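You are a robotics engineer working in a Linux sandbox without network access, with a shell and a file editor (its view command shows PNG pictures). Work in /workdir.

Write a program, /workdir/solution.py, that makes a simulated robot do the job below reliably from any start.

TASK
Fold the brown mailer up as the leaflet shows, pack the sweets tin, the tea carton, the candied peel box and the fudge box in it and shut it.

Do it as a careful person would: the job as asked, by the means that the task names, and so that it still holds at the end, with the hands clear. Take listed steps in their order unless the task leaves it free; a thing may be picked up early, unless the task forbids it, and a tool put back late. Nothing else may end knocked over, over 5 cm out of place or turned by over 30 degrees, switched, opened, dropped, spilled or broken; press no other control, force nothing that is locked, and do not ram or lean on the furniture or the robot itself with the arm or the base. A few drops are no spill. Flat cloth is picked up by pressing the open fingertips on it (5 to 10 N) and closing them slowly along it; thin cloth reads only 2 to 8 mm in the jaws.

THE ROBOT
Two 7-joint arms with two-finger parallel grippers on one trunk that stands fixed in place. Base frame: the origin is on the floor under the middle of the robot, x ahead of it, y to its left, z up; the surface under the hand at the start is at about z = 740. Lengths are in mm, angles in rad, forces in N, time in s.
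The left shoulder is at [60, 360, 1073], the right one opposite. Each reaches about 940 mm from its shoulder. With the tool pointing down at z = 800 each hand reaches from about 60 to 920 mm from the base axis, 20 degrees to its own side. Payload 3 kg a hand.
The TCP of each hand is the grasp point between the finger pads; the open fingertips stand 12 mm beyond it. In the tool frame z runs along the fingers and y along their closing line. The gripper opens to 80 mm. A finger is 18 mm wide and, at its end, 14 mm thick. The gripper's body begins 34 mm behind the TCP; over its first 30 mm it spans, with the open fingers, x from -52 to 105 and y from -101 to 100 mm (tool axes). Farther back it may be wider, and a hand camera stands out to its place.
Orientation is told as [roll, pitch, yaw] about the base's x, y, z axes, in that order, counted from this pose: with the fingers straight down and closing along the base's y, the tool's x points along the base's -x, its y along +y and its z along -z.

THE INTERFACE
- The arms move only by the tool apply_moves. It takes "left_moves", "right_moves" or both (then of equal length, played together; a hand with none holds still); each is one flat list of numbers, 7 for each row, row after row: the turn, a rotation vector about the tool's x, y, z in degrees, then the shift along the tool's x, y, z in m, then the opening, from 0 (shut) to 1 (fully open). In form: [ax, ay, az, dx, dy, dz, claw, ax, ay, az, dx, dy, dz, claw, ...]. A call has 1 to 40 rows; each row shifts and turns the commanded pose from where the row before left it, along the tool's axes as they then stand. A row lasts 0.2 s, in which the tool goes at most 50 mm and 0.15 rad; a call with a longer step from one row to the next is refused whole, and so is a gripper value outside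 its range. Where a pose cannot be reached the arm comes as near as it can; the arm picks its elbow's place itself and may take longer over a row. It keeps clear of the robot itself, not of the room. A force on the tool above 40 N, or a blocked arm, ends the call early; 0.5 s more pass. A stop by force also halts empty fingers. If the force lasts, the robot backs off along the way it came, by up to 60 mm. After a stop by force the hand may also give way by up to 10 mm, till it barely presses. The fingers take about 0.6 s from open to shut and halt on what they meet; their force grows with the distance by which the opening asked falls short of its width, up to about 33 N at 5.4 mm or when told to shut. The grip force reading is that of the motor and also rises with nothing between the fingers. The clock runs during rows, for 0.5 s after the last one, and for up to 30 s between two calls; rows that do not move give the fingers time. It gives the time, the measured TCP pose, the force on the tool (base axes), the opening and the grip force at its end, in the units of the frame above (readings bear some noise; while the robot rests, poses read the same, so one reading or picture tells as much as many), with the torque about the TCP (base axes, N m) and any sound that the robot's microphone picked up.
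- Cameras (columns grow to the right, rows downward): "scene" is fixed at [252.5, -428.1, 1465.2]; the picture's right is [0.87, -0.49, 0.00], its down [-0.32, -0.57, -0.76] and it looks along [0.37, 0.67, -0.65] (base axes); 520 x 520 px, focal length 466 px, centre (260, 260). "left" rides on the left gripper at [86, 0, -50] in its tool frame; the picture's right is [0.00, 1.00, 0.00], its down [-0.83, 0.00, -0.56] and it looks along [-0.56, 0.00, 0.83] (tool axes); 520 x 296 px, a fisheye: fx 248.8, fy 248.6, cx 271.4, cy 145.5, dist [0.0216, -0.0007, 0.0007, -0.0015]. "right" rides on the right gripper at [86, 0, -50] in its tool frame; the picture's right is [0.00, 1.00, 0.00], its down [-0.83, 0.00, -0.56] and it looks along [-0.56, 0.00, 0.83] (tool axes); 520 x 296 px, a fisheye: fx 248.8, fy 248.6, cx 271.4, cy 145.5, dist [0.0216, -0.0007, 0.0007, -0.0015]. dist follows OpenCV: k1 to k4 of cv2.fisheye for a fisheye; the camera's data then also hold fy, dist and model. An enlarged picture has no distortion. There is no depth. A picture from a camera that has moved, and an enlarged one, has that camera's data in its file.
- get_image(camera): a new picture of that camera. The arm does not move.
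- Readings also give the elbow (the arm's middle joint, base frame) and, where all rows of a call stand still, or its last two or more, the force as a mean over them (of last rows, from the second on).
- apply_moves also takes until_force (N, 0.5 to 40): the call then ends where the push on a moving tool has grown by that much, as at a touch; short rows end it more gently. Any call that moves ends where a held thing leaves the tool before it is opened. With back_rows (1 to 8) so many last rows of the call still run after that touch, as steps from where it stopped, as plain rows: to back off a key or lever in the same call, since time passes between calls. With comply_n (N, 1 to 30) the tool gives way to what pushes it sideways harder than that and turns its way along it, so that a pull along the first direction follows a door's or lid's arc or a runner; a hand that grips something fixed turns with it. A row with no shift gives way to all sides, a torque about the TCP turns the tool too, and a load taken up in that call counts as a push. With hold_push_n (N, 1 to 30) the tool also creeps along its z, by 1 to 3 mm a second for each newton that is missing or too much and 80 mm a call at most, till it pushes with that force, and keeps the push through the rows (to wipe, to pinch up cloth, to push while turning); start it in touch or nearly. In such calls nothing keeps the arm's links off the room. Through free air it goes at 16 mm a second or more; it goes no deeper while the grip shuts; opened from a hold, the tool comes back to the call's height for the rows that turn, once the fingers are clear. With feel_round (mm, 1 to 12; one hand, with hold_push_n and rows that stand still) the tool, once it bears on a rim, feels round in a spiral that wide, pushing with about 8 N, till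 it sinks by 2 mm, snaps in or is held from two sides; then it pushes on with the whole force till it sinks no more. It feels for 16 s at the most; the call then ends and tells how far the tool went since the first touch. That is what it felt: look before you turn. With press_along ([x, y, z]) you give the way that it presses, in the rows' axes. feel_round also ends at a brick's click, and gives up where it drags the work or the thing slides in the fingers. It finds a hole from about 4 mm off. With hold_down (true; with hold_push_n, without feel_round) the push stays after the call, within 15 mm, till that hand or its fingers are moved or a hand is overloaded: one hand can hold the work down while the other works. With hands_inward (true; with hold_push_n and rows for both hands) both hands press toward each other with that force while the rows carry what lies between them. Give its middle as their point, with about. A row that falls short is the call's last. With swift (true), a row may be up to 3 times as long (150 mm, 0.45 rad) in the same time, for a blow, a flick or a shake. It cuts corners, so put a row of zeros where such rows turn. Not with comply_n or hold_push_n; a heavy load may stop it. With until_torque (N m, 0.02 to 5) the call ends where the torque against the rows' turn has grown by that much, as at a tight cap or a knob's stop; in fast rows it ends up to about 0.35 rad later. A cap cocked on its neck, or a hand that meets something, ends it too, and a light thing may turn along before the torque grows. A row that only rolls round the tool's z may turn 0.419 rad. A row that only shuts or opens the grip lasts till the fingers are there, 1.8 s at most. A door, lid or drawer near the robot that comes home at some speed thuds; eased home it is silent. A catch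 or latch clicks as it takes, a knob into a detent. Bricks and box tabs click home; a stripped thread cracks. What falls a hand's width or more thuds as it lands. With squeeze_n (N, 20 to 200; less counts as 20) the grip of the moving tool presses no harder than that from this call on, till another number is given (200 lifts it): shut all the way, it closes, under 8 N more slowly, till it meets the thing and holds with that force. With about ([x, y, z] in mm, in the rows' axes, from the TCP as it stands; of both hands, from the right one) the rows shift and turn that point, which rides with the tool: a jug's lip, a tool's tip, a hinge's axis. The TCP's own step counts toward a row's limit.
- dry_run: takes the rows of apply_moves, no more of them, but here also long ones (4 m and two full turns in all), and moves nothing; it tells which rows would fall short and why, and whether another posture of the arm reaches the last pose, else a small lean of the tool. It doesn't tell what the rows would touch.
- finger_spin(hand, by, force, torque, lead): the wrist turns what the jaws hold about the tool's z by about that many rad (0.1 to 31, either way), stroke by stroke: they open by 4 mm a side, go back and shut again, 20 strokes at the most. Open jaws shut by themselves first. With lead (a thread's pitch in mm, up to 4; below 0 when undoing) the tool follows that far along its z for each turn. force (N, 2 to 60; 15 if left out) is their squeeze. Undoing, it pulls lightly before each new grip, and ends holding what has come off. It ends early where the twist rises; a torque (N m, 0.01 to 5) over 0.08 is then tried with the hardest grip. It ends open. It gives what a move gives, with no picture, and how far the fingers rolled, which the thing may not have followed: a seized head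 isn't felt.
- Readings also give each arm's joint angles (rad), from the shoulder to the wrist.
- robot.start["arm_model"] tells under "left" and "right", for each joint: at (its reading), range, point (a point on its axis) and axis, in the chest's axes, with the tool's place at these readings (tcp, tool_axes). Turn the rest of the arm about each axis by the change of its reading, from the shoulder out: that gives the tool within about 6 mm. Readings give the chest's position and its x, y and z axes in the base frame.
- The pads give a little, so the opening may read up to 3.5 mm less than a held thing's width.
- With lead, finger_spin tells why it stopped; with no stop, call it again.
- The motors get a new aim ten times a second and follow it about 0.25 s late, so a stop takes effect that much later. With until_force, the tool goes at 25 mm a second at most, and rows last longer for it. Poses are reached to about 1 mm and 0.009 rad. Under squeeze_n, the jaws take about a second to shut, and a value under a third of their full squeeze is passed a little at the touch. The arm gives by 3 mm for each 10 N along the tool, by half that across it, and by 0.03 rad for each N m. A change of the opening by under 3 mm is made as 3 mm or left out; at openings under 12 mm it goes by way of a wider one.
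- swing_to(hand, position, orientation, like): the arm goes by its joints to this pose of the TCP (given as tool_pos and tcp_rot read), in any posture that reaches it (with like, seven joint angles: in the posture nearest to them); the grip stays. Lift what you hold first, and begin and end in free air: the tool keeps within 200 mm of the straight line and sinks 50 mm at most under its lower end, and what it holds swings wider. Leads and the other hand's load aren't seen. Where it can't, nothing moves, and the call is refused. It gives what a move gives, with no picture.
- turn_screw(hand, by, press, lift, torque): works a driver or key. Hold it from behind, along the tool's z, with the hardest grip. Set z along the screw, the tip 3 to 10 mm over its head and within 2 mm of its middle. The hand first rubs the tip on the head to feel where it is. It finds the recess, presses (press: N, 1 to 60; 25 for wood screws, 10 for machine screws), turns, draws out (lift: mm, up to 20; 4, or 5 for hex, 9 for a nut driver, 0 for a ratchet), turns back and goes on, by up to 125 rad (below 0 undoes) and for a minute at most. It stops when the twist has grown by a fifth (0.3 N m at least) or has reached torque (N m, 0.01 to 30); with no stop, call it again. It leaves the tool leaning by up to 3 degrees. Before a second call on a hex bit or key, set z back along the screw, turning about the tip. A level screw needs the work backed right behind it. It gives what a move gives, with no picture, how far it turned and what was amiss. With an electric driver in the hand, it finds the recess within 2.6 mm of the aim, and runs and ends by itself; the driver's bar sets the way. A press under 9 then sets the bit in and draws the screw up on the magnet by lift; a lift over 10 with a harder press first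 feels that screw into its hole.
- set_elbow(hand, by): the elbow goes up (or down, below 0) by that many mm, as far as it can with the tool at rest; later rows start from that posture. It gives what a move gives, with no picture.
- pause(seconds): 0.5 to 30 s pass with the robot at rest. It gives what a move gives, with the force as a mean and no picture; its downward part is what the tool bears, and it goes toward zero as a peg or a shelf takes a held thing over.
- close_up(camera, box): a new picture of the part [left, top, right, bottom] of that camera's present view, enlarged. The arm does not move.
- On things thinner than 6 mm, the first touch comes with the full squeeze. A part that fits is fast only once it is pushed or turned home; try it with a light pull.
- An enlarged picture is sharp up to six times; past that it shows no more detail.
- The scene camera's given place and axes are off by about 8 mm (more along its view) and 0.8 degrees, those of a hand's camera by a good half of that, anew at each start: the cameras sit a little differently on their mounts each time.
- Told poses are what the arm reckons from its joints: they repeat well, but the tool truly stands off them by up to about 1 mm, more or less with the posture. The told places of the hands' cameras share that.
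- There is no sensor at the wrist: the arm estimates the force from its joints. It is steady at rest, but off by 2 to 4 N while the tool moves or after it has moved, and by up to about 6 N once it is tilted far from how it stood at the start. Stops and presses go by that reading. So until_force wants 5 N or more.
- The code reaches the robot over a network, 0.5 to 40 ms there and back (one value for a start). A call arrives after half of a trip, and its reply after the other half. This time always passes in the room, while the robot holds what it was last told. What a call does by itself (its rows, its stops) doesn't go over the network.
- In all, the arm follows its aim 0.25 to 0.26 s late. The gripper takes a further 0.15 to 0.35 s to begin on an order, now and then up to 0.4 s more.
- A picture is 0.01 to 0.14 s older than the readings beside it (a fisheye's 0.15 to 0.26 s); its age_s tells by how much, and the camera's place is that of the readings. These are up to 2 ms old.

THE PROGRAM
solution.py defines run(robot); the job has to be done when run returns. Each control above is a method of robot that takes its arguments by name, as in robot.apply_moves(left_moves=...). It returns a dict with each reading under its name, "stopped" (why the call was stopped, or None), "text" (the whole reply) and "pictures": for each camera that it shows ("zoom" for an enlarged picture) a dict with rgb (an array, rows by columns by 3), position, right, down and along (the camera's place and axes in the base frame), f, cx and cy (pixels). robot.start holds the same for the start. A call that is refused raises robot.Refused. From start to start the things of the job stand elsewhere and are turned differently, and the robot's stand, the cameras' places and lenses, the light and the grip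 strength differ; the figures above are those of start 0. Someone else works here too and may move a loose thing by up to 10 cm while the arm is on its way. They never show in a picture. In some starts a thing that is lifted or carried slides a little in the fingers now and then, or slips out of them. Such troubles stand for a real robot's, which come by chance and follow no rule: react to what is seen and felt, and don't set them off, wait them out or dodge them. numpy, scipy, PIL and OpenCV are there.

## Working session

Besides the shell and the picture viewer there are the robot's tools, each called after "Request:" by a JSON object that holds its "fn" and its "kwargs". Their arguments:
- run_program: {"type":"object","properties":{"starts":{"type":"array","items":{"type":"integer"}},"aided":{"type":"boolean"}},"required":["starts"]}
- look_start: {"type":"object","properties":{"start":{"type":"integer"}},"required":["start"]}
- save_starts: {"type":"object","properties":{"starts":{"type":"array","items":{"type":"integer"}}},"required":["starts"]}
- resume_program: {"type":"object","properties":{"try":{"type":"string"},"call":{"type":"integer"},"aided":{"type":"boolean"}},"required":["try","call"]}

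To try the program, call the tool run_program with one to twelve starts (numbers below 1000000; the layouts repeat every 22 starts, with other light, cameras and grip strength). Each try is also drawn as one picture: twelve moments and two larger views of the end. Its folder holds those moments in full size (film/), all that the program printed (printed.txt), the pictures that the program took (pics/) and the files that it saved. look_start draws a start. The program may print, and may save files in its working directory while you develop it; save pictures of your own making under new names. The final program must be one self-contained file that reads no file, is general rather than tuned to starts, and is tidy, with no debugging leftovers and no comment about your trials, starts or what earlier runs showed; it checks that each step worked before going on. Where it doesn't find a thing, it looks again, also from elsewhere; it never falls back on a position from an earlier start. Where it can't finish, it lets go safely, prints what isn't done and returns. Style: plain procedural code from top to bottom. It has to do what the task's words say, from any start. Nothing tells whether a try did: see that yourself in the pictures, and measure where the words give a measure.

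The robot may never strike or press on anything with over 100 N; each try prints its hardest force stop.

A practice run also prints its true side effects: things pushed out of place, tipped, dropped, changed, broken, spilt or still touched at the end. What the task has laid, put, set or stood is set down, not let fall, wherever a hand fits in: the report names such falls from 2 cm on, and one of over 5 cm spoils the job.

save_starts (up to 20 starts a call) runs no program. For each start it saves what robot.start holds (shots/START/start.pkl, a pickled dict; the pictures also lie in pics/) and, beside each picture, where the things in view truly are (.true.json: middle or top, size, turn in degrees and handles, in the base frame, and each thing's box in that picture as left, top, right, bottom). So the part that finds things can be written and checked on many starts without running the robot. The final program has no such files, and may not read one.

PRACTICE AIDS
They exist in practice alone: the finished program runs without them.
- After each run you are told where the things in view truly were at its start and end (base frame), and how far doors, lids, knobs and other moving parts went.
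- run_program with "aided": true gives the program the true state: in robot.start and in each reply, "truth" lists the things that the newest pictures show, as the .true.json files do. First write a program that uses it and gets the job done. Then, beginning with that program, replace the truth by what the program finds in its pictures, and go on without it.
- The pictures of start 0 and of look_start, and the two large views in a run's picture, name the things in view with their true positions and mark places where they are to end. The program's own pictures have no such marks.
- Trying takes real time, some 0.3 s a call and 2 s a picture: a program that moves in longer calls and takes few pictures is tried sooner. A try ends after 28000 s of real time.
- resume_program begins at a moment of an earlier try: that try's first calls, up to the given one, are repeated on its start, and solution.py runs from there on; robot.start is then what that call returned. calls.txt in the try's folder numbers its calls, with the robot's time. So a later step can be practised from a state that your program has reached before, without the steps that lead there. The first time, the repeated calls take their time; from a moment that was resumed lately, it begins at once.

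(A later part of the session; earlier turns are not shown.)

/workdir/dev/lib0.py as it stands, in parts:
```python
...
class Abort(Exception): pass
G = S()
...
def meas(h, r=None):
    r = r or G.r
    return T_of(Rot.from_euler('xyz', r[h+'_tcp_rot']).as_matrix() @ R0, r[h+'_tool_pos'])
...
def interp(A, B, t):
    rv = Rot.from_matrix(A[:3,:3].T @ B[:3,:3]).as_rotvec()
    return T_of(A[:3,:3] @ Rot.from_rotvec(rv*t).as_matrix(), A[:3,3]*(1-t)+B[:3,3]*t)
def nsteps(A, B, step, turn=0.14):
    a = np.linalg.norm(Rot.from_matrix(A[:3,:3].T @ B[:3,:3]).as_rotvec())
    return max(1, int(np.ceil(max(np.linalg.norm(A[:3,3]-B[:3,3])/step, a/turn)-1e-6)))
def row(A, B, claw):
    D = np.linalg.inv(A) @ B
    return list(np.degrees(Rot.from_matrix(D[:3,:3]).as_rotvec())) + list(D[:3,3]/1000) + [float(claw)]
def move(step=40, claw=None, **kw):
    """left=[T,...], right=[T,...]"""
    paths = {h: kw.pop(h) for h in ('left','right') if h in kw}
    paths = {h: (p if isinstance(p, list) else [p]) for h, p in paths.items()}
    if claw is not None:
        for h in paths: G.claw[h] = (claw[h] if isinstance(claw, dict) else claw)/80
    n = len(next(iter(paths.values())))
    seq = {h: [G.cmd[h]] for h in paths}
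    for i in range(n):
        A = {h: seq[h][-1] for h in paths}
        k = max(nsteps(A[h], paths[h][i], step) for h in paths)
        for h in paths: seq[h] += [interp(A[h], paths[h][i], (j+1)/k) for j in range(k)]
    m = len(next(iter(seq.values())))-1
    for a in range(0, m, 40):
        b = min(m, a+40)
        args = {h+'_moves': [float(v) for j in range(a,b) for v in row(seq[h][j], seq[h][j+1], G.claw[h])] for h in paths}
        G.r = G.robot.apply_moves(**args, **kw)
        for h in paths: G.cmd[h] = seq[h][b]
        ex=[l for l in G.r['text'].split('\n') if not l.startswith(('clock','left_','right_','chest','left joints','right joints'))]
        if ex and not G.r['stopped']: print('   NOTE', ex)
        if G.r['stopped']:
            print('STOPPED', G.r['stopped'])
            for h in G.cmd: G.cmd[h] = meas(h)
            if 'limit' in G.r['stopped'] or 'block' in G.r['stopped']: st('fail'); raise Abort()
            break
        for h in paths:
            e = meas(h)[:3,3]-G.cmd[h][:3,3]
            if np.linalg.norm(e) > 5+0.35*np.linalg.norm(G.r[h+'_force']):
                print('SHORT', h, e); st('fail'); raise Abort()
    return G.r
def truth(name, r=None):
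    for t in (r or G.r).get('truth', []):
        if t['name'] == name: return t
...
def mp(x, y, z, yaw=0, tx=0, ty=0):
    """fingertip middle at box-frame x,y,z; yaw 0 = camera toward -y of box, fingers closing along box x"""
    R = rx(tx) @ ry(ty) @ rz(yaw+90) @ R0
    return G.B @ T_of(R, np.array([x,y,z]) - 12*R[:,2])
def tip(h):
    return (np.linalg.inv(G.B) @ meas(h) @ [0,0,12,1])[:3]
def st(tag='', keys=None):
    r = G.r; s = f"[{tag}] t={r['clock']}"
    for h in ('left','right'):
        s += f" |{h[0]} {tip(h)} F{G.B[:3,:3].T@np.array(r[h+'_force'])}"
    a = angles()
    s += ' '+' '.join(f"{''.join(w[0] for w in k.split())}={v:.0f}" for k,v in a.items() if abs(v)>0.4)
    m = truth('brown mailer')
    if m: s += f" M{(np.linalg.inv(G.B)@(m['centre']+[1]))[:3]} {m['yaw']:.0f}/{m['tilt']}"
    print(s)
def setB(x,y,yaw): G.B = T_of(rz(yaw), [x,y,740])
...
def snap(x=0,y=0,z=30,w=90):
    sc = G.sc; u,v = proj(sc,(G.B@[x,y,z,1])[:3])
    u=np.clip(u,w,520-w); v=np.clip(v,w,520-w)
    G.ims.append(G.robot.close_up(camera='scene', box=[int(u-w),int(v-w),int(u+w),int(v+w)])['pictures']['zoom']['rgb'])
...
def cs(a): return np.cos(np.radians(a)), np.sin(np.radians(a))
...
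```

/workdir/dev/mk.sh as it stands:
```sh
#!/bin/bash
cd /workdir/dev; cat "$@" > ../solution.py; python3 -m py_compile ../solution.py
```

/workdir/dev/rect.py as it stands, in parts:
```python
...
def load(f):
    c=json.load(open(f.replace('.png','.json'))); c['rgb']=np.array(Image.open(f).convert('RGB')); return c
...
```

View /workdir/pics/a.png

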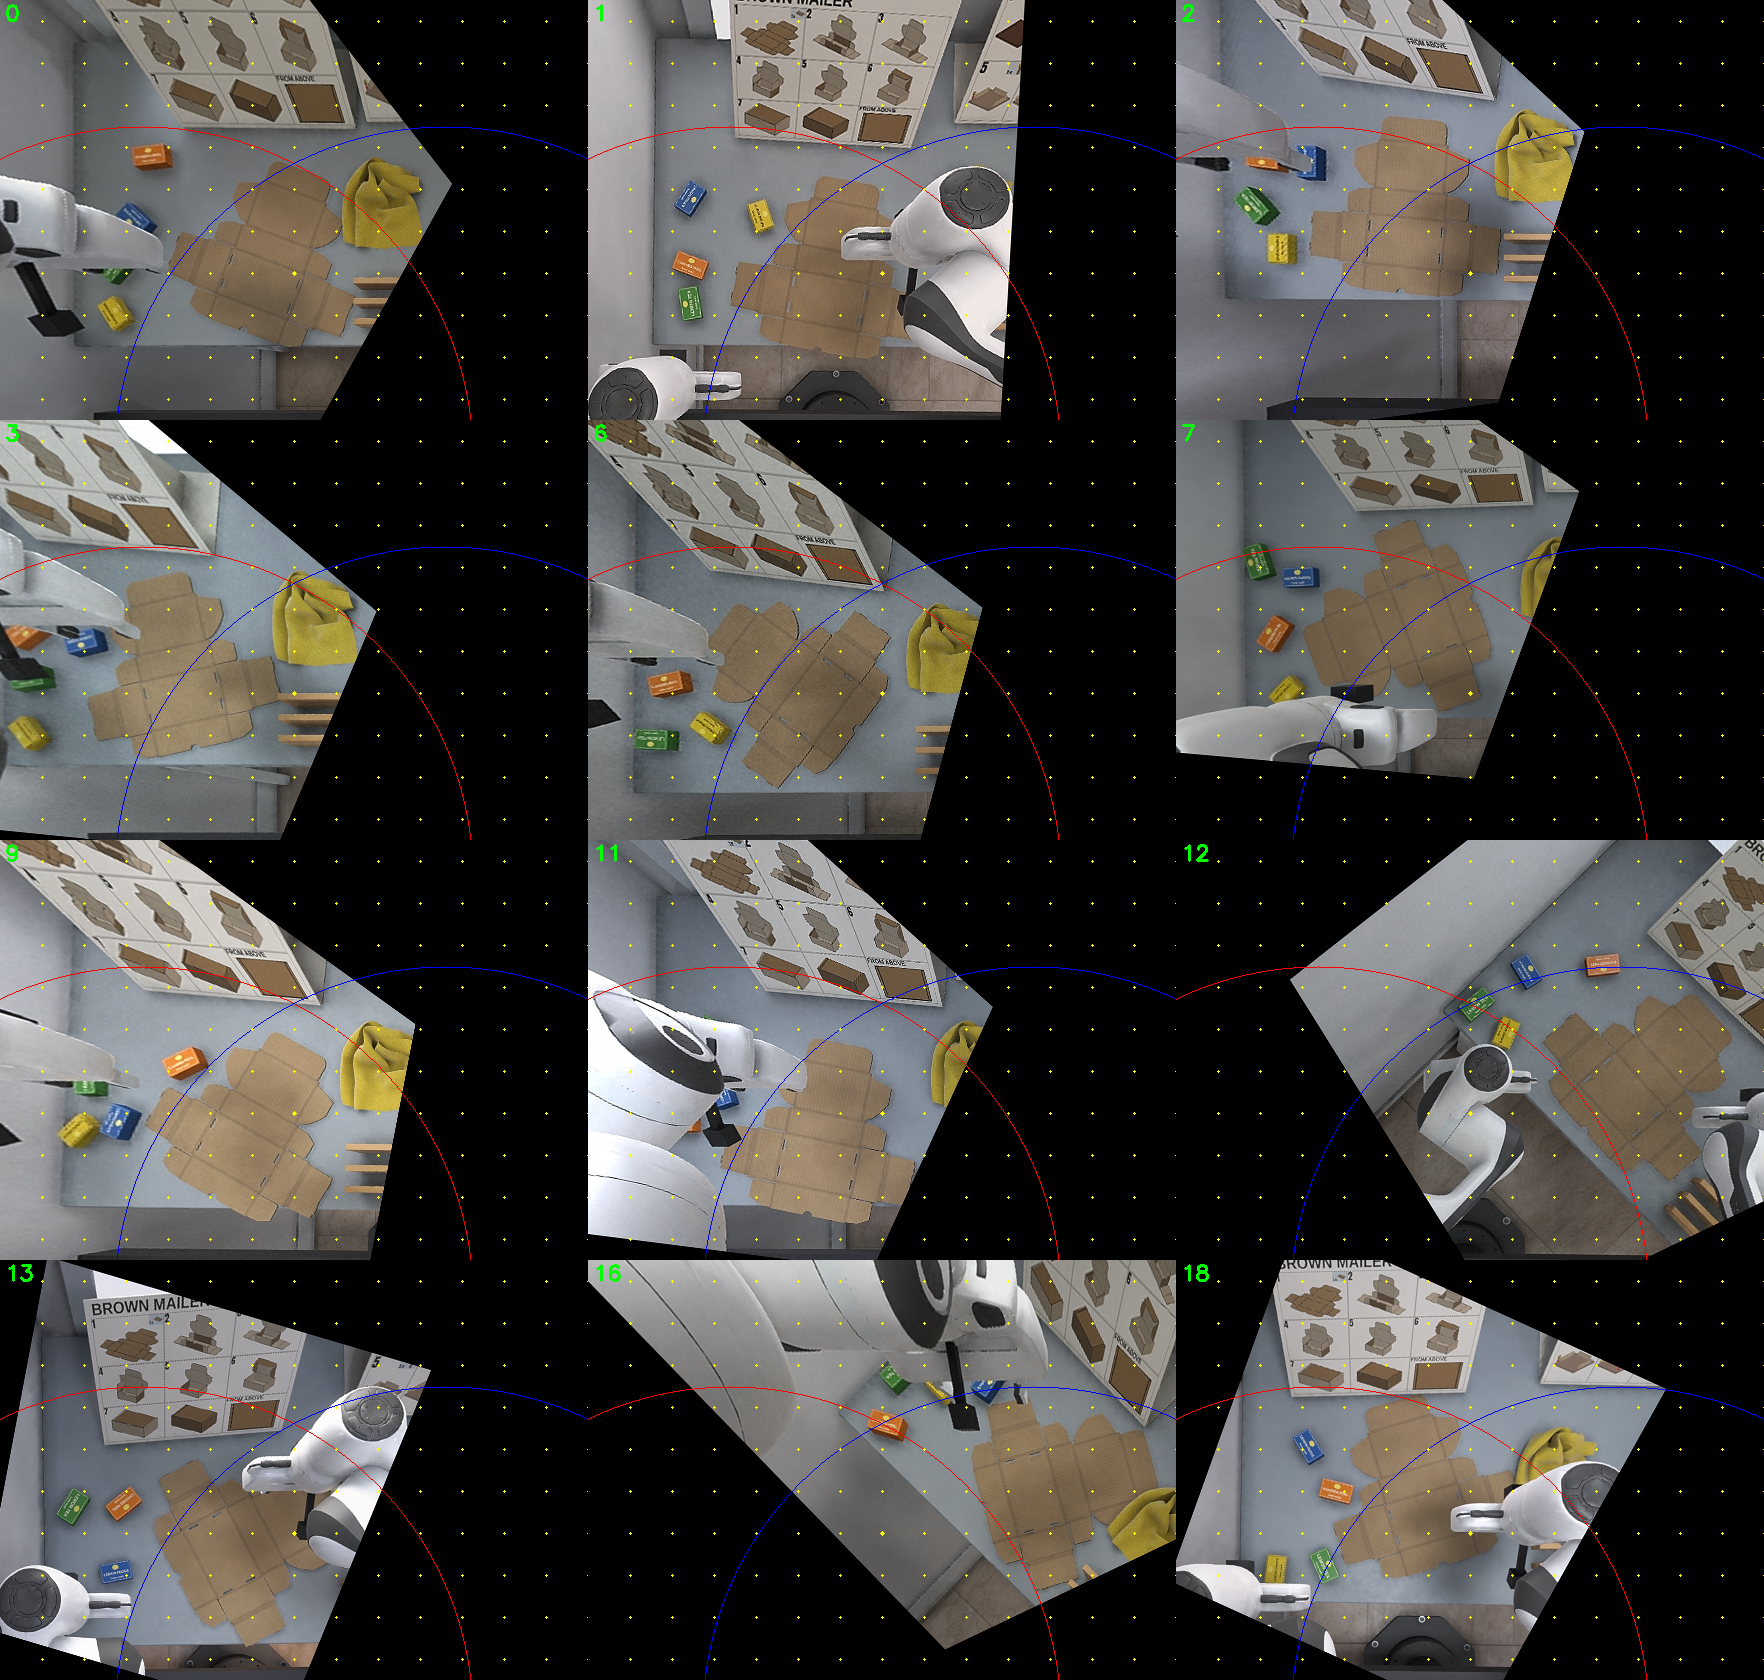

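View /workdir/runs/003_start1/leaf.png

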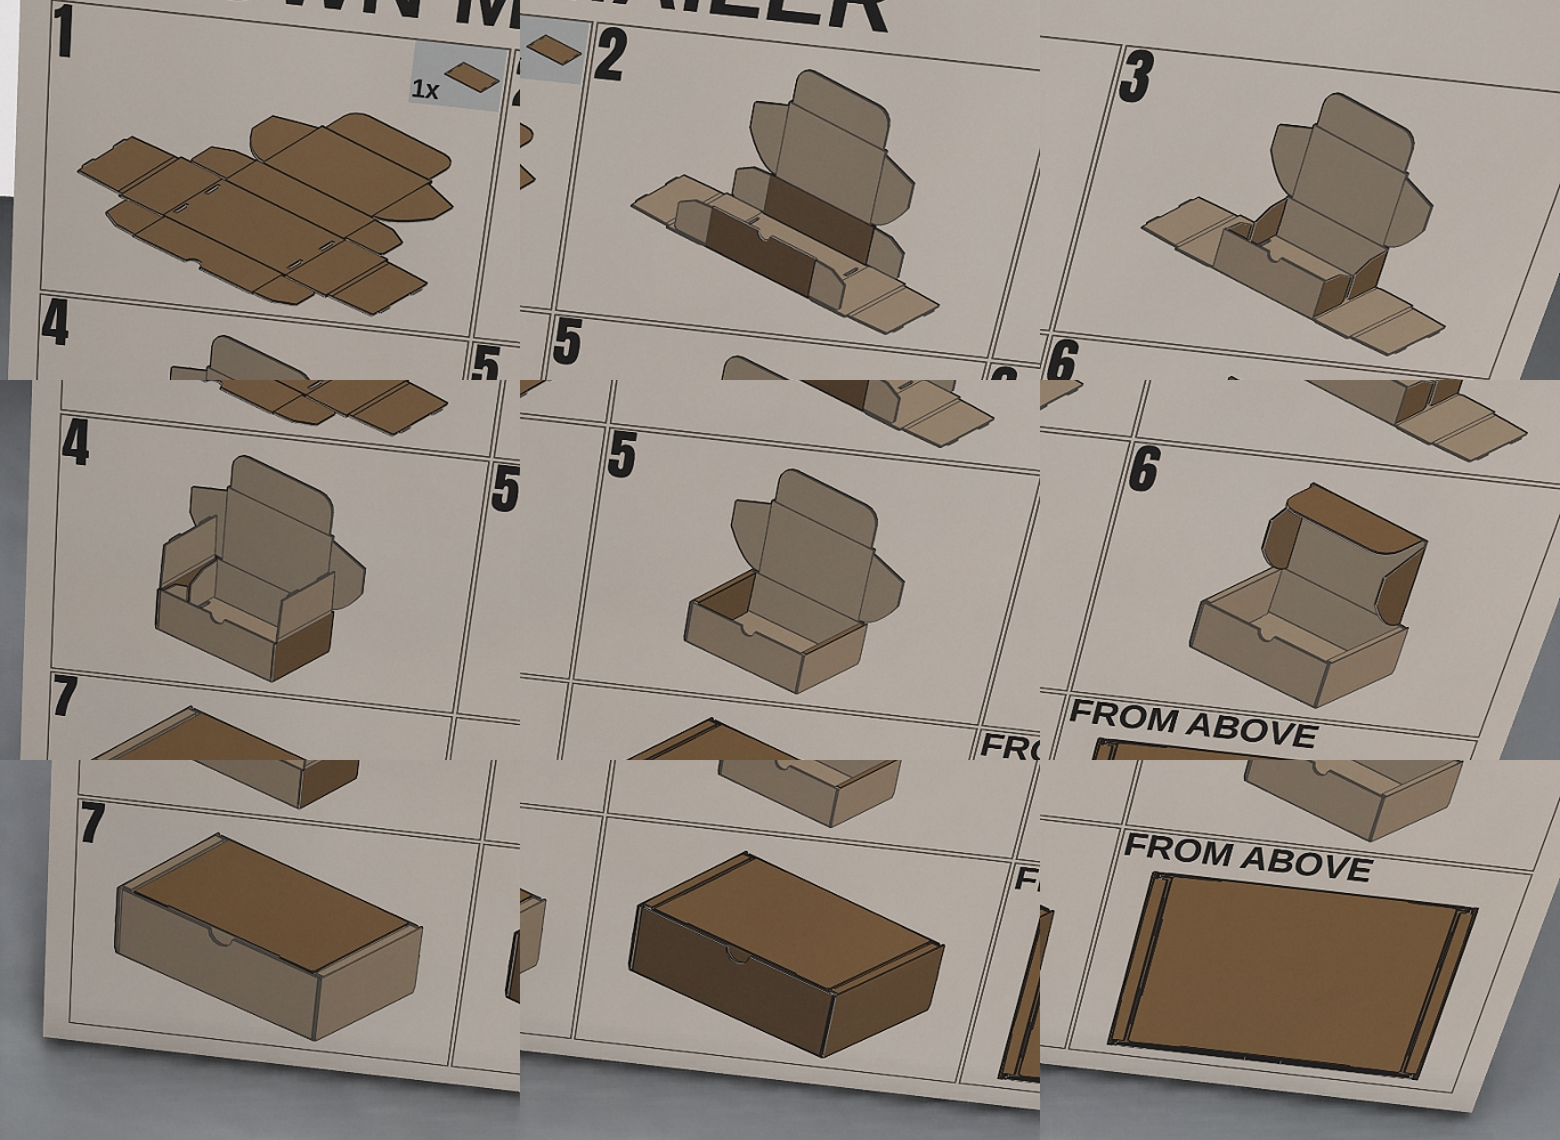

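```bash
cd /workdir; python3 - <<'E'
import pickle,json,numpy as np
for i in range(20):
    t=json.load(open(f'shots/{i}/pics/000_scene.true.json'))['things']
    d={x['name']:x for x in t}
    m=d.get('brown mailer')
    s=pickle.load(open(f'shots/{i}/start.pkl','rb'))
    print(i, m and (m['centre'][:2],m['yaw']), [(k[:3],d[k]['centre'][:2],d[k]['yaw']) for k in d if not k.startswith('brown')], np.round(s['pictures']['scene']['position']))
print(s.keys()); print(s['arm_model'])
E
```

```text
0 ([474.0, 84.0], -110.0) [('swe', [402.0, 426.0], -148.0), ('tea', [516.0, 421.0], -43.0), ('can', [775.0, 338.0], -84.0), ('fud', [625.0, 376.0], 46.0)] [ 252. -428. 1465.]
1 ([434.0, 127.0], -100.0) [('swe', [633.0, 286.0], -161.0), ('tea', [424.0, 451.0], 10.0), ('can', [514.0, 452.0], -110.0), ('fud', [674.0, 453.0], 148.0)] [ 331.  267. 1758.]
2 ([563.0, 153.0], -95.0) [('swe', [544.0, 437.0], -1.0), ('tea', [644.0, 496.0], 43.0), ('can', [753.0, 469.0], 83.0), ('fud', [745.0, 365.0], 179.0), ('hol', [567.0, -185.0], -90.0)] [ 433. -428. 1356.]
3 ([483.0, 257.0], -78.0) [('swe', [398.0, 614.0], 36.0), ('tea', [526.0, 605.0], -81.0), ('can', [636.0, 611.0], 126.0), ('fud', [610.0, 477.0], 104.0), ('hol', [375.0, -85.0], -90.0)] [ 181. -598. 1474.]
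4 ([512.0, 138.0], -94.0) [('swe', [727.0, 327.0], 27.0), ('tea', [656.0, 502.0], -172.0), ('can', [506.0, 443.0], -76.0), ('fud', [786.0, 435.0], 158.0), ('hol', [475.0, -185.0], -90.0)] [ 637. -473. 1437.]
5 ([518.0, 119.0], -86.0) [('swe', [437.0, 539.0], -26.0), ('tea', [450.0, 412.0], 154.0), ('can', [604.0, 364.0], 148.0), ('fud', [546.0, 528.0], 145.0)] [  120. -1572.  1961.]
6 ([497.0, 153.0], -37.0) [('swe', [428.0, 394.0], 53.0), ('tea', [401.0, 521.0], 87.0), ('can', [532.0, 490.0], -78.0), ('fud', [650.0, 528.0], -11.0)] [ 310. -433. 1385.]
7 ([670.0, 107.0], 20.0) [('swe', [487.0, 434.0], 136.0), ('tea', [794.0, 498.0], 18.0), ('can', [626.0, 461.0], -33.0), ('fud', [758.0, 399.0], -88.0), ('hol', [475.0, -235.0], -90.0)] [ 575. -309. 1603.]
8 ([485.0, 157.0], -102.0) [('swe', [551.0, 457.0], -47.0), ('tea', [676.0, 316.0], -123.0), ('can', [775.0, 293.0], 22.0), ('fud', [714.0, 434.0], -126.0)] [ 425.  292. 1764.]
9 ([408.0, 125.0], -118.0) [('swe', [452.0, 483.0], 135.0), ('tea', [575.0, 464.0], 3.0), ('can', [614.0, 247.0], -63.0), ('fud', [474.0, 391.0], 156.0)] [ 341. -524. 1325.]
10 ([486.0, 70.0], -111.0) [('swe', [458.0, 418.0], -6.0), ('tea', [593.0, 450.0], -167.0), ('can', [608.0, 344.0], 64.0), ('fud', [752.0, 388.0], 167.0)] [ 206. -692. 1696.]
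11 ([373.0, 152.0], -101.0) [('swe', [634.0, 483.0], -75.0), ('tea', [682.0, 384.0], -118.0), ('can', [470.0, 471.0], 93.0), ('fud', [543.0, 373.0], 20.0)] [ 312. -399. 1534.]
12 ([552.0, -346.0], -137.0) [('swe', [700.0, -66.0], 157.0), ('tea', [766.0, 4.0], -50.0), ('can', [863.0, -293.0], 97.0), ('fud', [846.0, -113.0], -148.0), ('hol', [305.0, -567.0], -135.0)] [ 462.   84. 2097.]
13 ([443.0, 171.0], -153.0) [('swe', [317.0, 517.0], -66.0), ('tea', [555.0, 521.0], 147.0), ('can', [560.0, 403.0], 128.0), ('fud', [401.0, 422.0], -80.0)] [ 290.  349. 1770.]
14 ([468.0, 124.0], -109.0) [('swe', [412.0, 448.0], -130.0), ('tea', [711.0, 418.0], -86.0), ('can', [599.0, 446.0], 144.0), ('fud', [690.0, 531.0], 75.0)] [  16. -688. 1491.]
15 ([418.0, 155.0], -92.0) [('swe', [337.0, 406.0], -115.0), ('tea', [447.0, 463.0], 132.0), ('can', [666.0, 384.0], 106.0), ('fud', [552.0, 399.0], -94.0)] [ 304.  346. 1748.]
16 ([589.0, -349.0], -165.0) [('swe', [840.0, -138.0], -135.0), ('tea', [869.0, -42.0], 133.0), ('can', [749.0, -11.0], -108.0), ('fud', [843.0, -251.0], 144.0)] [  94. -608. 1531.]
17 ([440.0, 164.0], -101.0) [('swe', [428.0, 457.0], 76.0), ('tea', [628.0, 462.0], -138.0), ('can', [612.0, 355.0], 176.0), ('fud', [756.0, 414.0], -176.0)] [ 127. -951. 1868.]
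18 ([535.0, 90.0], -72.0) [('swe', [402.0, 455.0], -6.0), ('tea', [414.0, 338.0], -155.0), ('can', [592.0, 313.0], -103.0), ('fud', [697.0, 381.0], -148.0), ('hol', [467.0, -235.0], -90.0)] [ 414.  260. 1754.]
19 ([514.0, 139.0], -127.0) [('swe', [491.0, 375.0], 162.0), ('tea', [506.0, 478.0], -90.0), ('can', [650.0, 467.0], -75.0), ('fud', [769.0, 449.0], 81.0)] [ 323. -473. 1399.]
dict_keys(['stopped', 'text', 'clock', 'left_tool_pos', 'left_tcp_rot', 'left_force', 'left_ft_torque', 'left_opening', 'left_gripper_force', 'left_joint angles', 'left_elbow', 'right_tool_pos', 'right_tcp_rot', 'right_force', 'right_ft_torque', 'right_opening', 'right_gripper_force', 'right_joint angles', 'right_elbow', 'chest position', 'chest axes', 'pictures', 'arm_model'])
{'left': {'at': [-0.26389, -0.58189, -0.04904, 2.60316, -0.03037, 1.12085, -0.29095], 'range': [[-2.86234, 2.86234], [-1.72788, 1.72788], [-2.86234, 2.86234], [0.10472, 3.03687], [-2.86234, 2.86234], [-0.57596, 3.12414], [-3.64774, 2.07694]], 'point': [[60.0, 360.0, 0.0], [60.0, 360.0, 0.0], [-107.7, 314.7, 264.0], [-42.3, 336.6, 309.3], [322.5, 448.7, 216.2], [322.5, 448.7, 216.2], [406.6, 474.0, 109.1]], 'axis': [[0.0, 0.0, -1.0], [-0.2608, 0.9654, 0.0], [0.5306, 0.1433, -0.8354], [-0.3, 0.9536, -0.0269], [-0.862, -0.2589, 0.4358], [-0.2875, 0.9578, 0.0004], [0.001, -0.0001, 1.0]], 'slides': [False, False, False, False, False, False, False], 'tcp': [406.5, 474.0, 9.1], 'tool_axes': [[-1.0, -0.0007, 0.001], [-0.0007, 1.0, 0.0001], [-0.001, 0.0001, -1.0]]}, 'right': {'at': [0.70319, 0.18169, 0.08168, 1.96489, -0.01728, 0.99588, 0.79133], 'range': [[-2.86234, 2.86234], [-1.72788, 1.72788], [-2.86234, 2.86234], [0.10472, 3.03687], [-2.86234, 2.86234], [-0.57596, 3.12414], [-3.64774, 2.07694]], 'point': [[60.0, -360.0, 0.0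], [60.0, -360.0, 0.0], [103.6, -323.1, 310.8], [160.9, -265.7, 295.9], [419.5, -5.2, 156.3], [419.5, -5.2, 156.3], [481.3, 57.5, 49.2]], 'axis': [[0.0, 0.0, 1.0], [-0.6466, 0.7628, 0.0], [0.1378, 0.1168, 0.9835], [-0.7056, 0.7085, 0.0147], [0.5888, 0.5978, -0.544], [-0.7123, 0.7019, 0.0003], [-0.0004, -0.0001, -1.0]], 'slides': [False, False, False, False, False, False, False], 'tcp': [481.2, 57.5, -50.8], 'tool_axes': [[-1.0, -0.0014, 0.0004], [-0.0014, 1.0, -0.0001], [-0.0004, -0.0001, -1.0]]}}
```

```bash
cd /workdir/dev; python3 - <<'E'
s=open('lib0.py').read()
a=s.index('def move('); b=s.index('def truth(')
new='''def move(step=40, claw=None, turn=0.14, **kw):
    """left=[T or (T,claw mm),...]"""
    paths = {h: kw.pop(h) for h in ('left','right') if h in kw}
    paths = {h: (p if isinstance(p, list) else [p]) for h, p in paths.items()}
    if claw is not None:
        for h in paths: G.claw[h] = (claw[h] if isinstance(claw, dict) else claw)/80
    n = max(len(p) for p in paths.values())
    seq = {h: [(G.cmd[h], G.claw[h])] for h in paths}
    for i in range(n):
        goal = {}
        for h in paths:
            g = paths[h][min(i,len(paths[h])-1)]
            goal[h] = (g[0], g[1]/80) if isinstance(g, tuple) else (g, seq[h][-1][1])
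        k = max(nsteps(seq[h][-1][0], goal[h][0], step, turn) for h in paths)
        for h in paths:
            A,c = seq[h][-1]
            seq[h] += [(interp(A, goal[h][0], (j+1)/k), float(np.clip(c+(goal[h][1]-c)*(j+1)/k,0,1))) for j in range(k)]
    m = len(next(iter(seq.values())))-1
    for a in range(0, m, 40):
        b = min(m, a+40)
        args = {h+'_moves': [float(v) for j in range(a,b) for v in row(seq[h][j][0], seq[h][j+1][0], seq[h][j+1][1])] for h in paths}
        G.r = G.robot.apply_moves(**args, **kw); G.n+=1
        for h in paths: G.cmd[h], G.claw[h] = seq[h][b]
        ex=[l for l in G.r['text'].split('\\n') if l and not l.startswith(('clock','left_','right_','chest','left joints','right joints'))]
        if ex and not G.r['stopped']: print('   NOTE', ex)
        if G.r['stopped']:
            print('STOPPED', G.r['stopped'], ex)
            for h in G.cmd: G.cmd[h] = meas(h)
            if 'limit' in G.r['stopped'] or 'block' in G.r['stopped']: st('fail'); raise Abort()
            break
        for h in paths:
            e = meas(h)[:3,3]-G.cmd[h][:3,3]
            if np.linalg.norm(e) > 5+0.35*np.linalg.norm(G.r[h+'_force']):
                print('SHORT', h, e); st('fail'); raise Abort()
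    return G.r
G.n=0
'''
s=s[:a]+new+s[b:]
s=s.replace('''s += f" |{h[0]} {tip(h)} F{G.B[:3,:3].T@np.array(r[h+'_force'])}"''','''if tip(h)[2]<230 or h in getattr(G,'show',()): s += f" |{h[0]} {tip(h)} F{np.round(G.B[:3,:3].T@np.array(r[h+'_force'])).astype(int)} o{r[h+'_opening']:.1f}/{r[h+'_gripper_force']:.0f}"''')
open('lib0.py','w').write(s)
E
cat > e7.py <<'E'
def main(robot):
    setB(563,153,-95)
    move(right=mp(250,-100,250,0),left=mp(-100,-50,200,-90),claw=80)
    robot.get_image(camera='left')
    def H(tau,w,dz,yA,x=-35):
        c,s=cs(tau); l=w/2+11
        return (mp(x,yA-l*c,3+l*max(s,0)+l*min(s,0)*0.8+dz,-90,-tau,0), w)
    yA=-31.5
    move(left=H(0,80,8,yA)); st('over')
    move(left=H(0,80,-6,yA),step=2); st('press')
    move(left=[H(0,w,-6,yA-(80-w)*0.25) for w in (80,77,74,74,74,74)],step=2); st('squeeze')
    yA-=1.5
    for ths in ((3,6,10),(15,20),(25,30),(37,45),(52,60),(70,80),(90,100)):
        P=[]
        for th in ths:
            c,s=cs(th); dy=yA+59+61.5*c+1.5*s; dz=61.5*s-1.5*c+1.5-3
            tau=min(np.degrees(np.arctan2(61.5*s,dy))*np.interp(th,(20,45),(1,0.85)),30)
            ct,stt=cs(tau); w=dy*ct+dz*stt-11-np.interp(th,(0,20,45),(3.5,3.5,1))
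            P.append(H(tau,w,np.interp(th,(0,45),(-7,-5)),yA))
        move(left=P,step=2); st(f'th{th} tau{tau:.0f} w{w:.0f}')
        if th in (20,60,100): snap(-35,-60,w=50)
    move(left=[G.cmd['left']]*4,claw=60); st('open')
E
./mk.sh lib0.py e7.py
```

```text
(no output)
```

Request:
{"fn": "run_program", "kwargs": {"starts": [2], "aided": true}}

```text
start 2: the program ran to its end; ended at 10 s after 6 calls; force stops 1, the hardest at 40 N; side effects: gift box is still touched; picture: runs/014_start2/film.png
truly, at the start (base frame, mm): brown mailer middle [563.0, 153.0, 741.0], turned -95.0 degrees; sweets tin middle [544.0, 437.0, 750.0], turned -1.0 degrees; brown mailer inside top [567.0, 153.0, 743.0], turned -95.0 degrees; tea carton middle [644.0, 496.0, 750.0], turned 43.0 degrees; candied peel box middle [753.0, 469.0, 749.0], turned 83.0 degrees; fudge box middle [745.0, 365.0, 750.0], turned 179.0 degrees; brown mailer right wall top middle [549.0, -6.0, 741.0], turned to 0.0 degrees (shut 90.0, open 0.0); brown mailer right outer wall middle [552.0, 29.0, 741.0], turned to -0.0 degrees (shut 90.0, open 0.0); brown mailer right inner wall middle [546.0, -40.0, 741.0], turned to 0.0 degrees (shut 90.0, open 0.0); brown mailer right back ear middle [642.0, 30.0, 741.0], turned to 0.0 degrees (shut 90.0, open 0.0); brown mailer left inner wall middle [581.0, 347.0, 741.0], turned to 0.0 degrees (shut 90.0, open 0.0); brown mailer right front ear middle [464.0, 46.0, 741.0], turned to -0.0 degrees (shut 90.0, open 0.0); holder side middle [567.0, -185.0, 766.0], turned -90.0 degrees; brown mailer left wall top middle [578.0, 313.0, 741.0], turned to 0.0 degrees (shut 90.0, open 0.0); brown mailer left front ear middle [485.0,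 277.0, 741.0], turned to -0.0 degrees (shut 90.0, open 0.0); brown mailer right lid wing middle [733.0, 32.0, 741.0], turned to 0.0 degrees (shut 90.0, open 0.0)
truly, at the end (base frame, mm): brown mailer middle [569.0, 152.0, 742.0], turned -95.0 degrees; sweets tin middle [544.0, 437.0, 750.0], turned -1.0 degrees; brown mailer inside top [573.0, 152.0, 743.0], turned -95.0 degrees; tea carton middle [644.0, 496.0, 750.0], turned 43.0 degrees; candied peel box middle [753.0, 469.0, 749.0], turned 83.0 degrees; fudge box middle [745.0, 365.0, 750.0], turned 179.0 degrees; brown mailer front wall middle [479.0, 160.0, 742.0], turned to 1.0 degrees (shut 90.0, open 0.0); brown mailer left front ear middle [491.0, 276.0, 742.0], turned to 0.0 degrees (shut 90.0, open 0.0); brown mailer left outer wall middle [581.0, 277.0, 742.0], turned to 0.3 degrees (shut 90.0, open 0.0); brown mailer right front ear middle [470.0, 45.0, 742.0], turned to 0.1 degrees (shut 90.0, open 0.0); brown mailer left wall top middle [584.0, 311.0, 742.0], turned to -0.0 degrees (shut 90.0, open 0.0); brown mailer back wall middle [659.0, 144.0, 742.0], turned to -0.0 degrees (shut 90.0, open 0.0); brown mailer right outer wall middle [558.0, 28.0, 742.0], turned to 0.0 degrees (shut 90.0, open 0.0); brown mailer left inner wall middle [587.0, 346.0, 742.0], turned to -0.0 degrees (shut 90.0, open 0.0); brown mailer left back ear middle [669.0, 260.0, 742.0], turned to 0.1 degrees (shut 90.0, open 0.0); brown mailer right wall top middle [554.0, -7.0, 742.0], turned to -0.0 degrees (shut 90.0, open 0.0)
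truly, parts that move: brown mailer right wall top turns from 90 (shut) to 0 (open) degrees: 0 at the start, 0 to 0 on the way, -0 at the end; brown mailer right outer wall turns from 90 (shut) to 0 (open) degrees: -0 at the start, -0 to -0 on the way, 0 at the end; brown mailer right inner wall turns from 90 (shut) to 0 (open) degrees: 0 at the start, 0 to 0 on the way, 0 at the end; brown mailer right back ear turns from 90 (shut) to 0 (open) degrees: 0 at the start, 0 to 0 on the way, 0 at the end; brown mailer left inner wall turns from 90 (shut) to 0 (open) degrees: 0 at the start, 0 to 0 on the way, -0 at the end; brown mailer right front ear turns from 90 (shut) to 0 (open) degrees: -0 at the start, -0 to 0.1 on the way, 0.1 at the end; brown mailer left wall top turns from 90 (shut) to 0 (open) degrees: 0 at the start, 0 to 0 on the way, -0 at the end; brown mailer left front ear turns from 90 (shut) to 0 (open) degrees: -0 at the start, -0 to -0 on the way, 0 at the end
[over] t=4.7 |l [-34.7 -82.   10.2] F[-1 -1  2] o80.0/0  M[-0.  0.  1.] -95/0
[press] t=6.6 |l [-34.9 -81.6   2.7] F[-2 -6 15] o79.4/0  M[-0.1  1.   1. ] -95/0
[squeeze] t=8.8 |l [-35.1 -80.1   2.6] F[ 0 -7 17] o76.8/8  M[-0.2  2.   1. ] -95/0
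STOPPED stopped in row 2 (left hand): the force on the tool passed its limit at 40 N (the readings are from after the stop); the commanded pose is now the measured one ['stops so far: 1, the hardest at 40 N', 'stopped in row 2 (left hand): the force on the tool passed its limit at 40 N (the readings are from after the stop); the commanded pose is now the measured one']
[fail] t=9.6 |l [-34.3 -78.9   3. ] F[ 0 -1  2] o75.4/0 fw=1 M[0.5 6.1 2. ] -95/0
aborted
```

```bash
cd /workdir; cat runs/014_start2/calls.txt | cut -c1-600; cat runs/013_start2/printed.txt | cut -c1-250; for r in 010 011 012; do grep -h -B3 -A2 STOPPED runs/${r}_start2/printed.txt | cut -c1-250; done
```

```text
1 2.9 s apply_moves
2 3.0 s get_image
3 4.7 s apply_moves
4 6.6 s apply_moves
5 8.8 s apply_moves
6 9.6 s apply_moves
[press] t=6.2 |l [0.3 0.6 3.3] F[-3.  -4.  10.3] |r [ 250.3 -100.4  250.2] F[-0.5  1.6 -0.7]  M[-0.1  1.   1. ] -95/0
[drag(-15, 0)] t=7.8 |l [-13.1   1.1   3.4] F[ 3.6 -0.6  9.3] |r [ 250.4 -100.3  250.2] F[-0.4  1.7 -0.6]  M[-7.1  1.4  1. ] -95/0
[drag(0, 0)] t=9.3 |l [-1.6  0.8  3.4] F[-3.8 -0.8 12. ] |r [ 250.3 -100.3  250.2] F[-0.7  1.  -0.4]  M[-0.2  2.   1. ] -95/0
[drag(0, -15)] t=10.8 |l [  0.1 -12.5   3.4] F[-1.8  4.  11. ] |r [ 250.3 -100.2  250.2] F[-0.9  1.1 -0.4]  M[ 1.3 -2.9  1. ] -95/0
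STOPPED stopped in row 3 (left hand): the force on the tool passed its limit at 40 N (the readings are from after the stop); the commanded pose is now the measured one
[fail] t=11.9 |l [  0.4 -11.9   3.6] F[-2.2 -0.1  3.8] |r [ 250.3 -100.2  250.1] F[-0.8  1.5  0. ]  M[ 2.2 -1.8  1. ] -95/0
aborted
[turn] t=50.0 |l [-329.7  -59.8  199.7] F[ 0.  -0.4  0.4] |r [-31.4   0.    3.1] F[-1.6  0.2  6.7]  M[-14.2   1.8   1. ] -95/0
[up] t=51.7 |l [-329.7  -59.6  199.6] F[ 0.1 -0.6  0.4] |r [-29.7  -0.1  29.2] F[-1.3 -0.1 -0.3]  M[-13.2   1.9   2. ] -95/0
[down] t=53.2 |l [-329.7  -59.7  199.7] F[ 0.1 -0.6  0.3] |r [-29.7   0.1   7.1] F[ 1.2 -0.7  0.9]  M[-13.2   1.9   2. ] -95/0
STOPPED stopped in row 7 (right hand): the force on the tool changed by as much as was asked; the commanded pose now lies on the row's line, as far along as the tool got
[touch] t=55.2 |l [-329.7  -59.6  199.7] F[-0.2 -0.5  0.3] |r [-30.2   0.    3.1] F[ 0.3 -0.6  0.2]  M[-13.2   1.9   1. ] -95/0
clock: 55.2
[above] t=6.7 |l [-24.4  14.5  13.7] F[ 0.2 -0.9  0.8] |r [  40.  -136.6   13.1] F[0.9 0.4 0.9]  M[-0.  0.  1.] -95/0
[hold] t=9.0 |l [-24.5  14.7   5.9] F[-1.6 -8.8 24.5] |r [  40.  -136.1    0.9] F[0.1 0.3 1.2]  M[-0.1  1.   1. ] -95/0
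STOPPED stopped in row 8 (right hand): the force on the tool changed by as much as was asked; the commanded pose now lies on the row's line, as far along as the tool got
[edge] t=11.1 |l [-24.8  16.2   6.1] F[-0.8 -3.5  7. ] |r [  40.4 -129.9    0.7] F[-0.2 -0.   1.1]  M[-0.2  2.   1. ] -95/0
[pre] t=12.2 |l [-24.7  16.5   6.3] F[0.1 0.1 3.9] |r [  40.1 -126.4    0.3] F[ 0.8 -3.8  4.5]  M[-0.3  4.   1. ] -95/0
--
[a45] t=17.9 |l [-24.6  16.1   6.4] F[ 0.  -1.6  3.8] |r [  39.9 -122.8   17.1] F[-0.7  0.5 -1. ] fw=1 M[0.6 5.1 1. ] -94/0
[rel] t=19.3 |l [-24.6  16.    6.4] F[-0.1 -1.5  3.2] |r [  39.6 -144.    21.7] F[ 0.  -0.4  0.3] fw=1 M[0.6 5.1 1. ] -94/0
[down] t=20.6 |l [-24.6  15.9   6.4] F[ 0.2 -1.   2.6] |r [  52.6 -143.5   -0.6] F[-15.2  -4.6  30.4] fw=1 M[0.6 5.1 1. ] -94/0
STOPPED stopped in row 3 (right hand): the force on the tool passed its limit at 40 N (the readings are from after the stop); the commanded pose is now the measured one
[65] t=21.7 |l [-24.4  15.6   6.5] F[-0.2 -0.1  0.3] |r [  62.9 -143.   -13.2] F[-0.6 -0.4  1.5] fw=1 M[0.5 6.1 1. ] -94/0
right hand would fall short: row 1 (row 1: the arm would meet the other arm; short by 27.0 mm and 0.0 rad; no clear posture reaches the last pose from here; it does with the tool turned by [0.262, -0.017, 0.0] rad about the base axes) dict_keys(['sto
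STOPPED stopped in row 7 (right hand): the force on the tool passed its limit at 45 N (the readings are from after the stop); the commanded pose is now the measured one
[90] t=23.6 |l [-24.5  15.9   6.7] F[0.5 0.5 0.6] |r [  63.6 -142.8  -12.3] F[ 0.7 -0.6 -1.2] fw=1 M[0.5 6.1 1. ] -94/0
STOPPED stopped in row 5 (right hand): the force on the tool passed its limit at 50 N (the readings are from after the stop); the commanded pose is now the measured one
[released] t=24.9 |l [-24.2  15.9   6.8] F[0.6 0.1 0.1] |r [  65.5 -142.5   -6.5] F[-0.4 -2.7  0.7] fw=1 M[0.5 6.1 1. ] -94/0
right hand would fall short: row 1 (row 1: the arm would meet the other arm; short by 43.0 mm and 0.035 rad; no clear posture reaches the last pose from here; it does with the tool turned by [0.262, -0.017, 0.0] rad about the base axes) dict_keys(['s
STOPPED stopped in row 7 (right hand): the force on the tool passed its limit at 45 N (the readings are from after the stop); the commanded pose is now the measured one
[105] t=26.7 |l [-24.2  16.2   6.7] F[ 0.6 -0.4 -0.1] |r [  65.9 -142.4   -6.4] F[ 1.  -2.2 -1.8] fw=1 M[0.5 6.1 2. ] -94/0
STOPPED stopped in row 4 (right hand): the force on the tool passed its limit at 52 N (the readings are from after the stop); the commanded pose is now the measured one
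[released] t=28.0 |l [-24.   16.1   7.1] F[-0.7 -1.3  0.8] |r [  67.7 -142.2   -4.9] F[ 0.7 -3.1 -0.5] fw=1 M[0.5 6.1 1. ] -94/0
right hand would fall short: row 1 (row 1: the arm would meet the other arm; short by 61.0 mm and 0.07 rad; no clear posture reaches the last pose from here; it does with the tool turned by [0.262, -0.017, 0.0] rad about the base axes) dict_keys(['st
STOPPED stopped in row 6 (right hand): the force on the tool passed its limit at 46 N (the readings are from after the stop); the commanded pose is now the measured one
[118] t=29.7 |l [-24.1  16.3   6.9] F[-0.3 -0.5  1.2] |r [  68.  -142.2   -4.7] F[ 0.9 -2.1 -0.9] fw=1 M[0.5 6.1 1. ] -94/0
STOPPED stopped in row 4 (right hand): the force on the tool passed its limit at 49 N (the readings are from after the stop); the commanded pose is now the measured one
[released] t=31.1 |l [-24.2  16.2   6.9] F[-0.8 -0.5  0.9] |r [  68.6 -142.    -2.8] F[ 0.8 -2.6 -1.6] fw=1 M[0.5 6.1 1. ] -94/0
```

```bash
cd /workdir/dev; cat > e8.py <<'E'
def tr(tag,*a,**k):
    try: move(*a,**k); st(tag); return True
    except Abort: print('   ^^^',tag); return False
def tips(h,w):
    T=np.linalg.inv(G.B)@meas(h)
    return [(T@[0,s*w/2,12,1])[:3] for s in (-1,1)]
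def main(robot):
    setB(563,153,-95)
    move(right=mp(250,-100,250,0),left=mp(-100,-50,200,-90),claw=80)
    robot.get_image(camera='left')
    def H(tau,w,dz,yA,x=-35):
        c,s=cs(tau); l=w/2+11
        return (mp(x,yA-l*c,3+l*s+dz,-90,-tau,0), w)
    def rep(tag):
        st(tag); print('      tips',*tips('left',G.r['left_opening']),'tq',np.round(G.B[:3,:3].T@G.r['left_ft_torque'],2))
    yA=-32
    move(left=H(0,80,8,yA)); rep('over')
    move(left=H(0.5,80,-4,yA),step=2); rep('press')
    move(left=H(1.0,80,-8,yA),step=1); rep('press')
    move(left=[H(1.0,77,-8,yA)]*3,step=1); rep('sq77')
    move(left=[H(1.0,74,-8,yA)]*3,step=1); rep('sq74')
    for tau in (2,3,5,8,12,16):
        move(left=H(tau,74,-8,yA),step=0.6); rep(f'tau{tau}')
    snap(-35,-60,w=50)
    move(left=[H(16,71,-8,yA)]*3,step=1); rep('sq71')
    for tau in (20,25,30):
        move(left=H(tau,71,-7,yA),step=1); rep(f'tau{tau}')
    snap(-35,-60,w=50)
E
./mk.sh lib0.py e8.py
```

```text
(no output)
```

Request:
{"fn": "run_program", "kwargs": {"starts": [2], "aided": true}}

```text
start 2: the program ran to its end; ended at 25 s after 19 calls; force stops 0; side effects: gift box is still touched; picture: runs/015_start2/film.png
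truly, at the start (base frame, mm): brown mailer middle [563.0, 153.0, 741.0], turned -95.0 degrees; sweets tin middle [544.0, 437.0, 750.0], turned -1.0 degrees; brown mailer inside top [567.0, 153.0, 743.0], turned -95.0 degrees; tea carton middle [644.0, 496.0, 750.0], turned 43.0 degrees; candied peel box middle [753.0, 469.0, 749.0], turned 83.0 degrees; fudge box middle [745.0, 365.0, 750.0], turned 179.0 degrees; brown mailer right wall top middle [549.0, -6.0, 741.0], turned to 0.0 degrees (shut 90.0, open 0.0); brown mailer right outer wall middle [552.0, 29.0, 741.0], turned to -0.0 degrees (shut 90.0, open 0.0); brown mailer right inner wall middle [546.0, -40.0, 741.0], turned to 0.0 degrees (shut 90.0, open 0.0); brown mailer right back ear middle [642.0, 30.0, 741.0], turned to 0.0 degrees (shut 90.0, open 0.0); brown mailer left inner wall middle [581.0, 347.0, 741.0], turned to 0.0 degrees (shut 90.0, open 0.0); brown mailer right front ear middle [464.0, 46.0, 741.0], turned to -0.0 degrees (shut 90.0, open 0.0); holder side middle [567.0, -185.0, 766.0], turned -90.0 degrees; brown mailer left wall top middle [578.0, 313.0, 741.0], turned to 0.0 degrees (shut 90.0, open 0.0); brown mailer left front ear middle [485.0, 277.0, 741.0], turned to -0.0 degrees (shut 90.0, open 0.0); brown mailer right lid wing middle [733.0, 32.0, 741.0], turned to 0.0 degrees (shut 90.0, open 0.0)
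truly, at the end (base frame, mm): brown mailer middle [565.0, 153.0, 741.0], turned -95.0 degrees; sweets tin middle [544.0, 437.0, 750.0], turned -1.0 degrees; brown mailer inside top [569.0, 152.0, 743.0], turned -95.0 degrees; tea carton middle [644.0, 496.0, 750.0], turned 43.0 degrees; candied peel box middle [753.0, 469.0, 749.0], turned 83.0 degrees; fudge box middle [745.0, 365.0, 750.0], turned 179.0 degrees; brown mailer front wall middle [475.0, 161.0, 742.0], turned to 0.0 degrees (shut 90.0, open 0.0); brown mailer left front ear middle [487.0, 276.0, 742.0], turned to 0.0 degrees (shut 90.0, open 0.0); brown mailer left outer wall middle [577.0, 277.0, 742.0], turned to 0.1 degrees (shut 90.0, open 0.0); brown mailer left wall top middle [580.0, 312.0, 742.0], turned to 0.0 degrees (shut 90.0, open 0.0); brown mailer right front ear middle [466.0, 45.0, 742.0], turned to 0.0 degrees (shut 90.0, open 0.0); brown mailer back wall middle [655.0, 144.0, 742.0], turned to -0.0 degrees (shut 90.0, open 0.0); brown mailer left inner wall middle [583.0, 346.0, 742.0], turned to -0.0 degrees (shut 90.0, open 0.0); brown mailer right outer wall middle [554.0, 28.0, 742.0], turned to 0.0 degrees (shut 90.0, open 0.0); brown mailer left back ear middle [665.0, 260.0, 742.0], turned to 0.0 degrees (shut 90.0, open 0.0); brown mailer right wall top middle [551.0, -7.0, 742.0], turned to -0.0 degrees (shut 90.0, open 0.0)
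truly, parts that move: brown mailer right wall top turns from 90 (shut) to 0 (open) degrees: 0 at the start, 0 to 0 on the way, -0 at the end; brown mailer right outer wall turns from 90 (shut) to 0 (open) degrees: -0 at the start, -0 to -0 on the way, 0 at the end; brown mailer right inner wall turns from 90 (shut) to 0 (open) degrees: 0 at the start, 0 to 0 on the way, 0 at the end; brown mailer right back ear turns from 90 (shut) to 0 (open) degrees: 0 at the start, 0 to 0 on the way, 0 at the end; brown mailer left inner wall turns from 90 (shut) to 0 (open) degrees: 0 at the start, 0 to 0 on the way, -0 at the end; brown mailer right front ear turns from 90 (shut) to 0 (open) degrees: -0 at the start, -0 to -0 on the way, 0 at the end; brown mailer left wall top turns from 90 (shut) to 0 (open) degrees: 0 at the start, 0 to 0 on the way, 0 at the end; brown mailer left front ear turns from 90 (shut) to 0 (open) degrees: -0 at the start, -0 to -0 on the way, 0 at the end
[over] t=4.7 |l [-35.3 -82.3  10.9] F[-1 -1  2] o80.0/0  M[-0.  0.  1.] -95/0
      tips [ -35.2 -122.3   11. ] [-35.4 -42.3  10.8] tq [-0.  -0.1 -0.1]
[press] t=6.4 |l [-35.4 -82.2   3.1] F[-2 -3 10] o79.8/0  M[-0.1  1.   1. ] -95/0
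      tips [ -35.3 -122.1    2.7] [-35.4 -42.3   3.5] tq [ 0.3 -0.1  0. ]
[press] t=7.8 |l [-35.4 -81.9   3. ] F[-4 -6 17] o79.1/0  M[-0.1  1.   1. ] -95/0
      tips [ -35.2 -121.4    2.6] [-35.5 -42.3   3.4] tq [ 0.6 -0.2  0.2]
[sq77] t=9.1 |l [-34.9 -81.    2.9] F[-3 -8 18] o78.9/0  M[-0.1  1.   1. ] -95/0
      tips [ -34.8 -120.5    2.5] [-35.1 -41.6   3.3] tq [ 0.8 -0.1  0.2]
[sq74] t=11.1 |l [-34.8 -79.4   3. ] F[-2 -7 17] o77.3/9  M[-0.3  3.   1. ] -95/0
      tips [ -34.8 -118.     2.8] [-34.8 -40.7   3.2] tq [ 0.7 -0.1  0.1]
[tau2] t=12.0 |l [-34.6 -78.    3.5] F[-2 -2 16] o73.8/0  M[-0.2  2.   1. ] -95/0
      tips [ -34.6 -114.9    3.8] [-34.6 -41.1   3.2] tq [ 0.3 -0.1  0. ]
[tau3] t=13.0 |l [-34.6 -78.1   4.1] F[-3 -3 17] o73.6/0  M[-0.2  2.   1. ] -95/0
      tips [ -34.5 -114.9    5. ] [-34.7 -41.3   3.2] tq [ 0.5 -0.1  0. ]
[tau5] t=14.1 |l [-34.6 -77.8   5.9] F[-1 -4 16] o73.6/0  M[-0.2  2.   1. ] -95/0
      tips [ -34.5 -114.6    8.2] [-34.7 -41.1   3.7] tq [ 0.6  0.1 -0. ]
[tau8] t=15.6 |l [-34.6 -77.5   7.7] F[-2 -4 15] o73.6/0  M[-0.2  2.   1. ] -95/0
      tips [ -34.4 -114.1   11.6] [-34.7 -40.9   3.7] tq [ 0.7 -0.  -0.1]
[tau12] t=17.4 |l [-34.5 -76.8  11.5] F[ 0 -4 15] o73.4/0  M[-0.2  2.   1. ] -95/0
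      tips [ -34.4 -112.9   18.4] [-34.6 -40.8   4.6] tq [ 0.5  0.1 -0. ]
[tau16] t=19.1 |l [-35.  -76.   14.6] F[ 0 -4 14] o73.4/0  M[-0.2  2.   1. ] -95/0
      tips [ -35.  -111.6   23.7] [-34.9 -40.5   5.5] tq [0.6 0.  0. ]
[sq71] t=20.5 |l [-34.9 -74.7  14.2] F[-2 -1 14] o69.5/0  M[-0.2  2.   1. ] -95/0
      tips [ -35.  -108.3   23. ] [-34.8 -41.1   5.4] tq [ 0.5 -0.1 -0.1]
[tau20] t=22.0 |l [-34.8 -73.3  17.3] F[ 0 -4 15] o69.2/0  M[-0.2  2.   1. ] -95/0
      tips [ -34.8 -106.1   28.4] [-34.7 -40.5   6.3] tq [ 0.7  0.1 -0.1]
[tau25] t=23.5 |l [-34.5 -71.8  21.3] F[-1 -2 15] o69.0/0  M[-0.2  2.   1. ] -95/0
      tips [ -34.6 -103.4   35.2] [-34.4 -40.2   7.4] tq [ 0.5 -0.1 -0.1]
[tau30] t=25.1 |l [-35.  -69.9  25. ] F[-1 -1 16] o69.0/0  M[-0.2  2.   1. ] -95/0
      tips [ -35.1 -100.1   41.6] [-34.9 -39.6   8.4] tq [ 0.6 -0.  -0. ]
```

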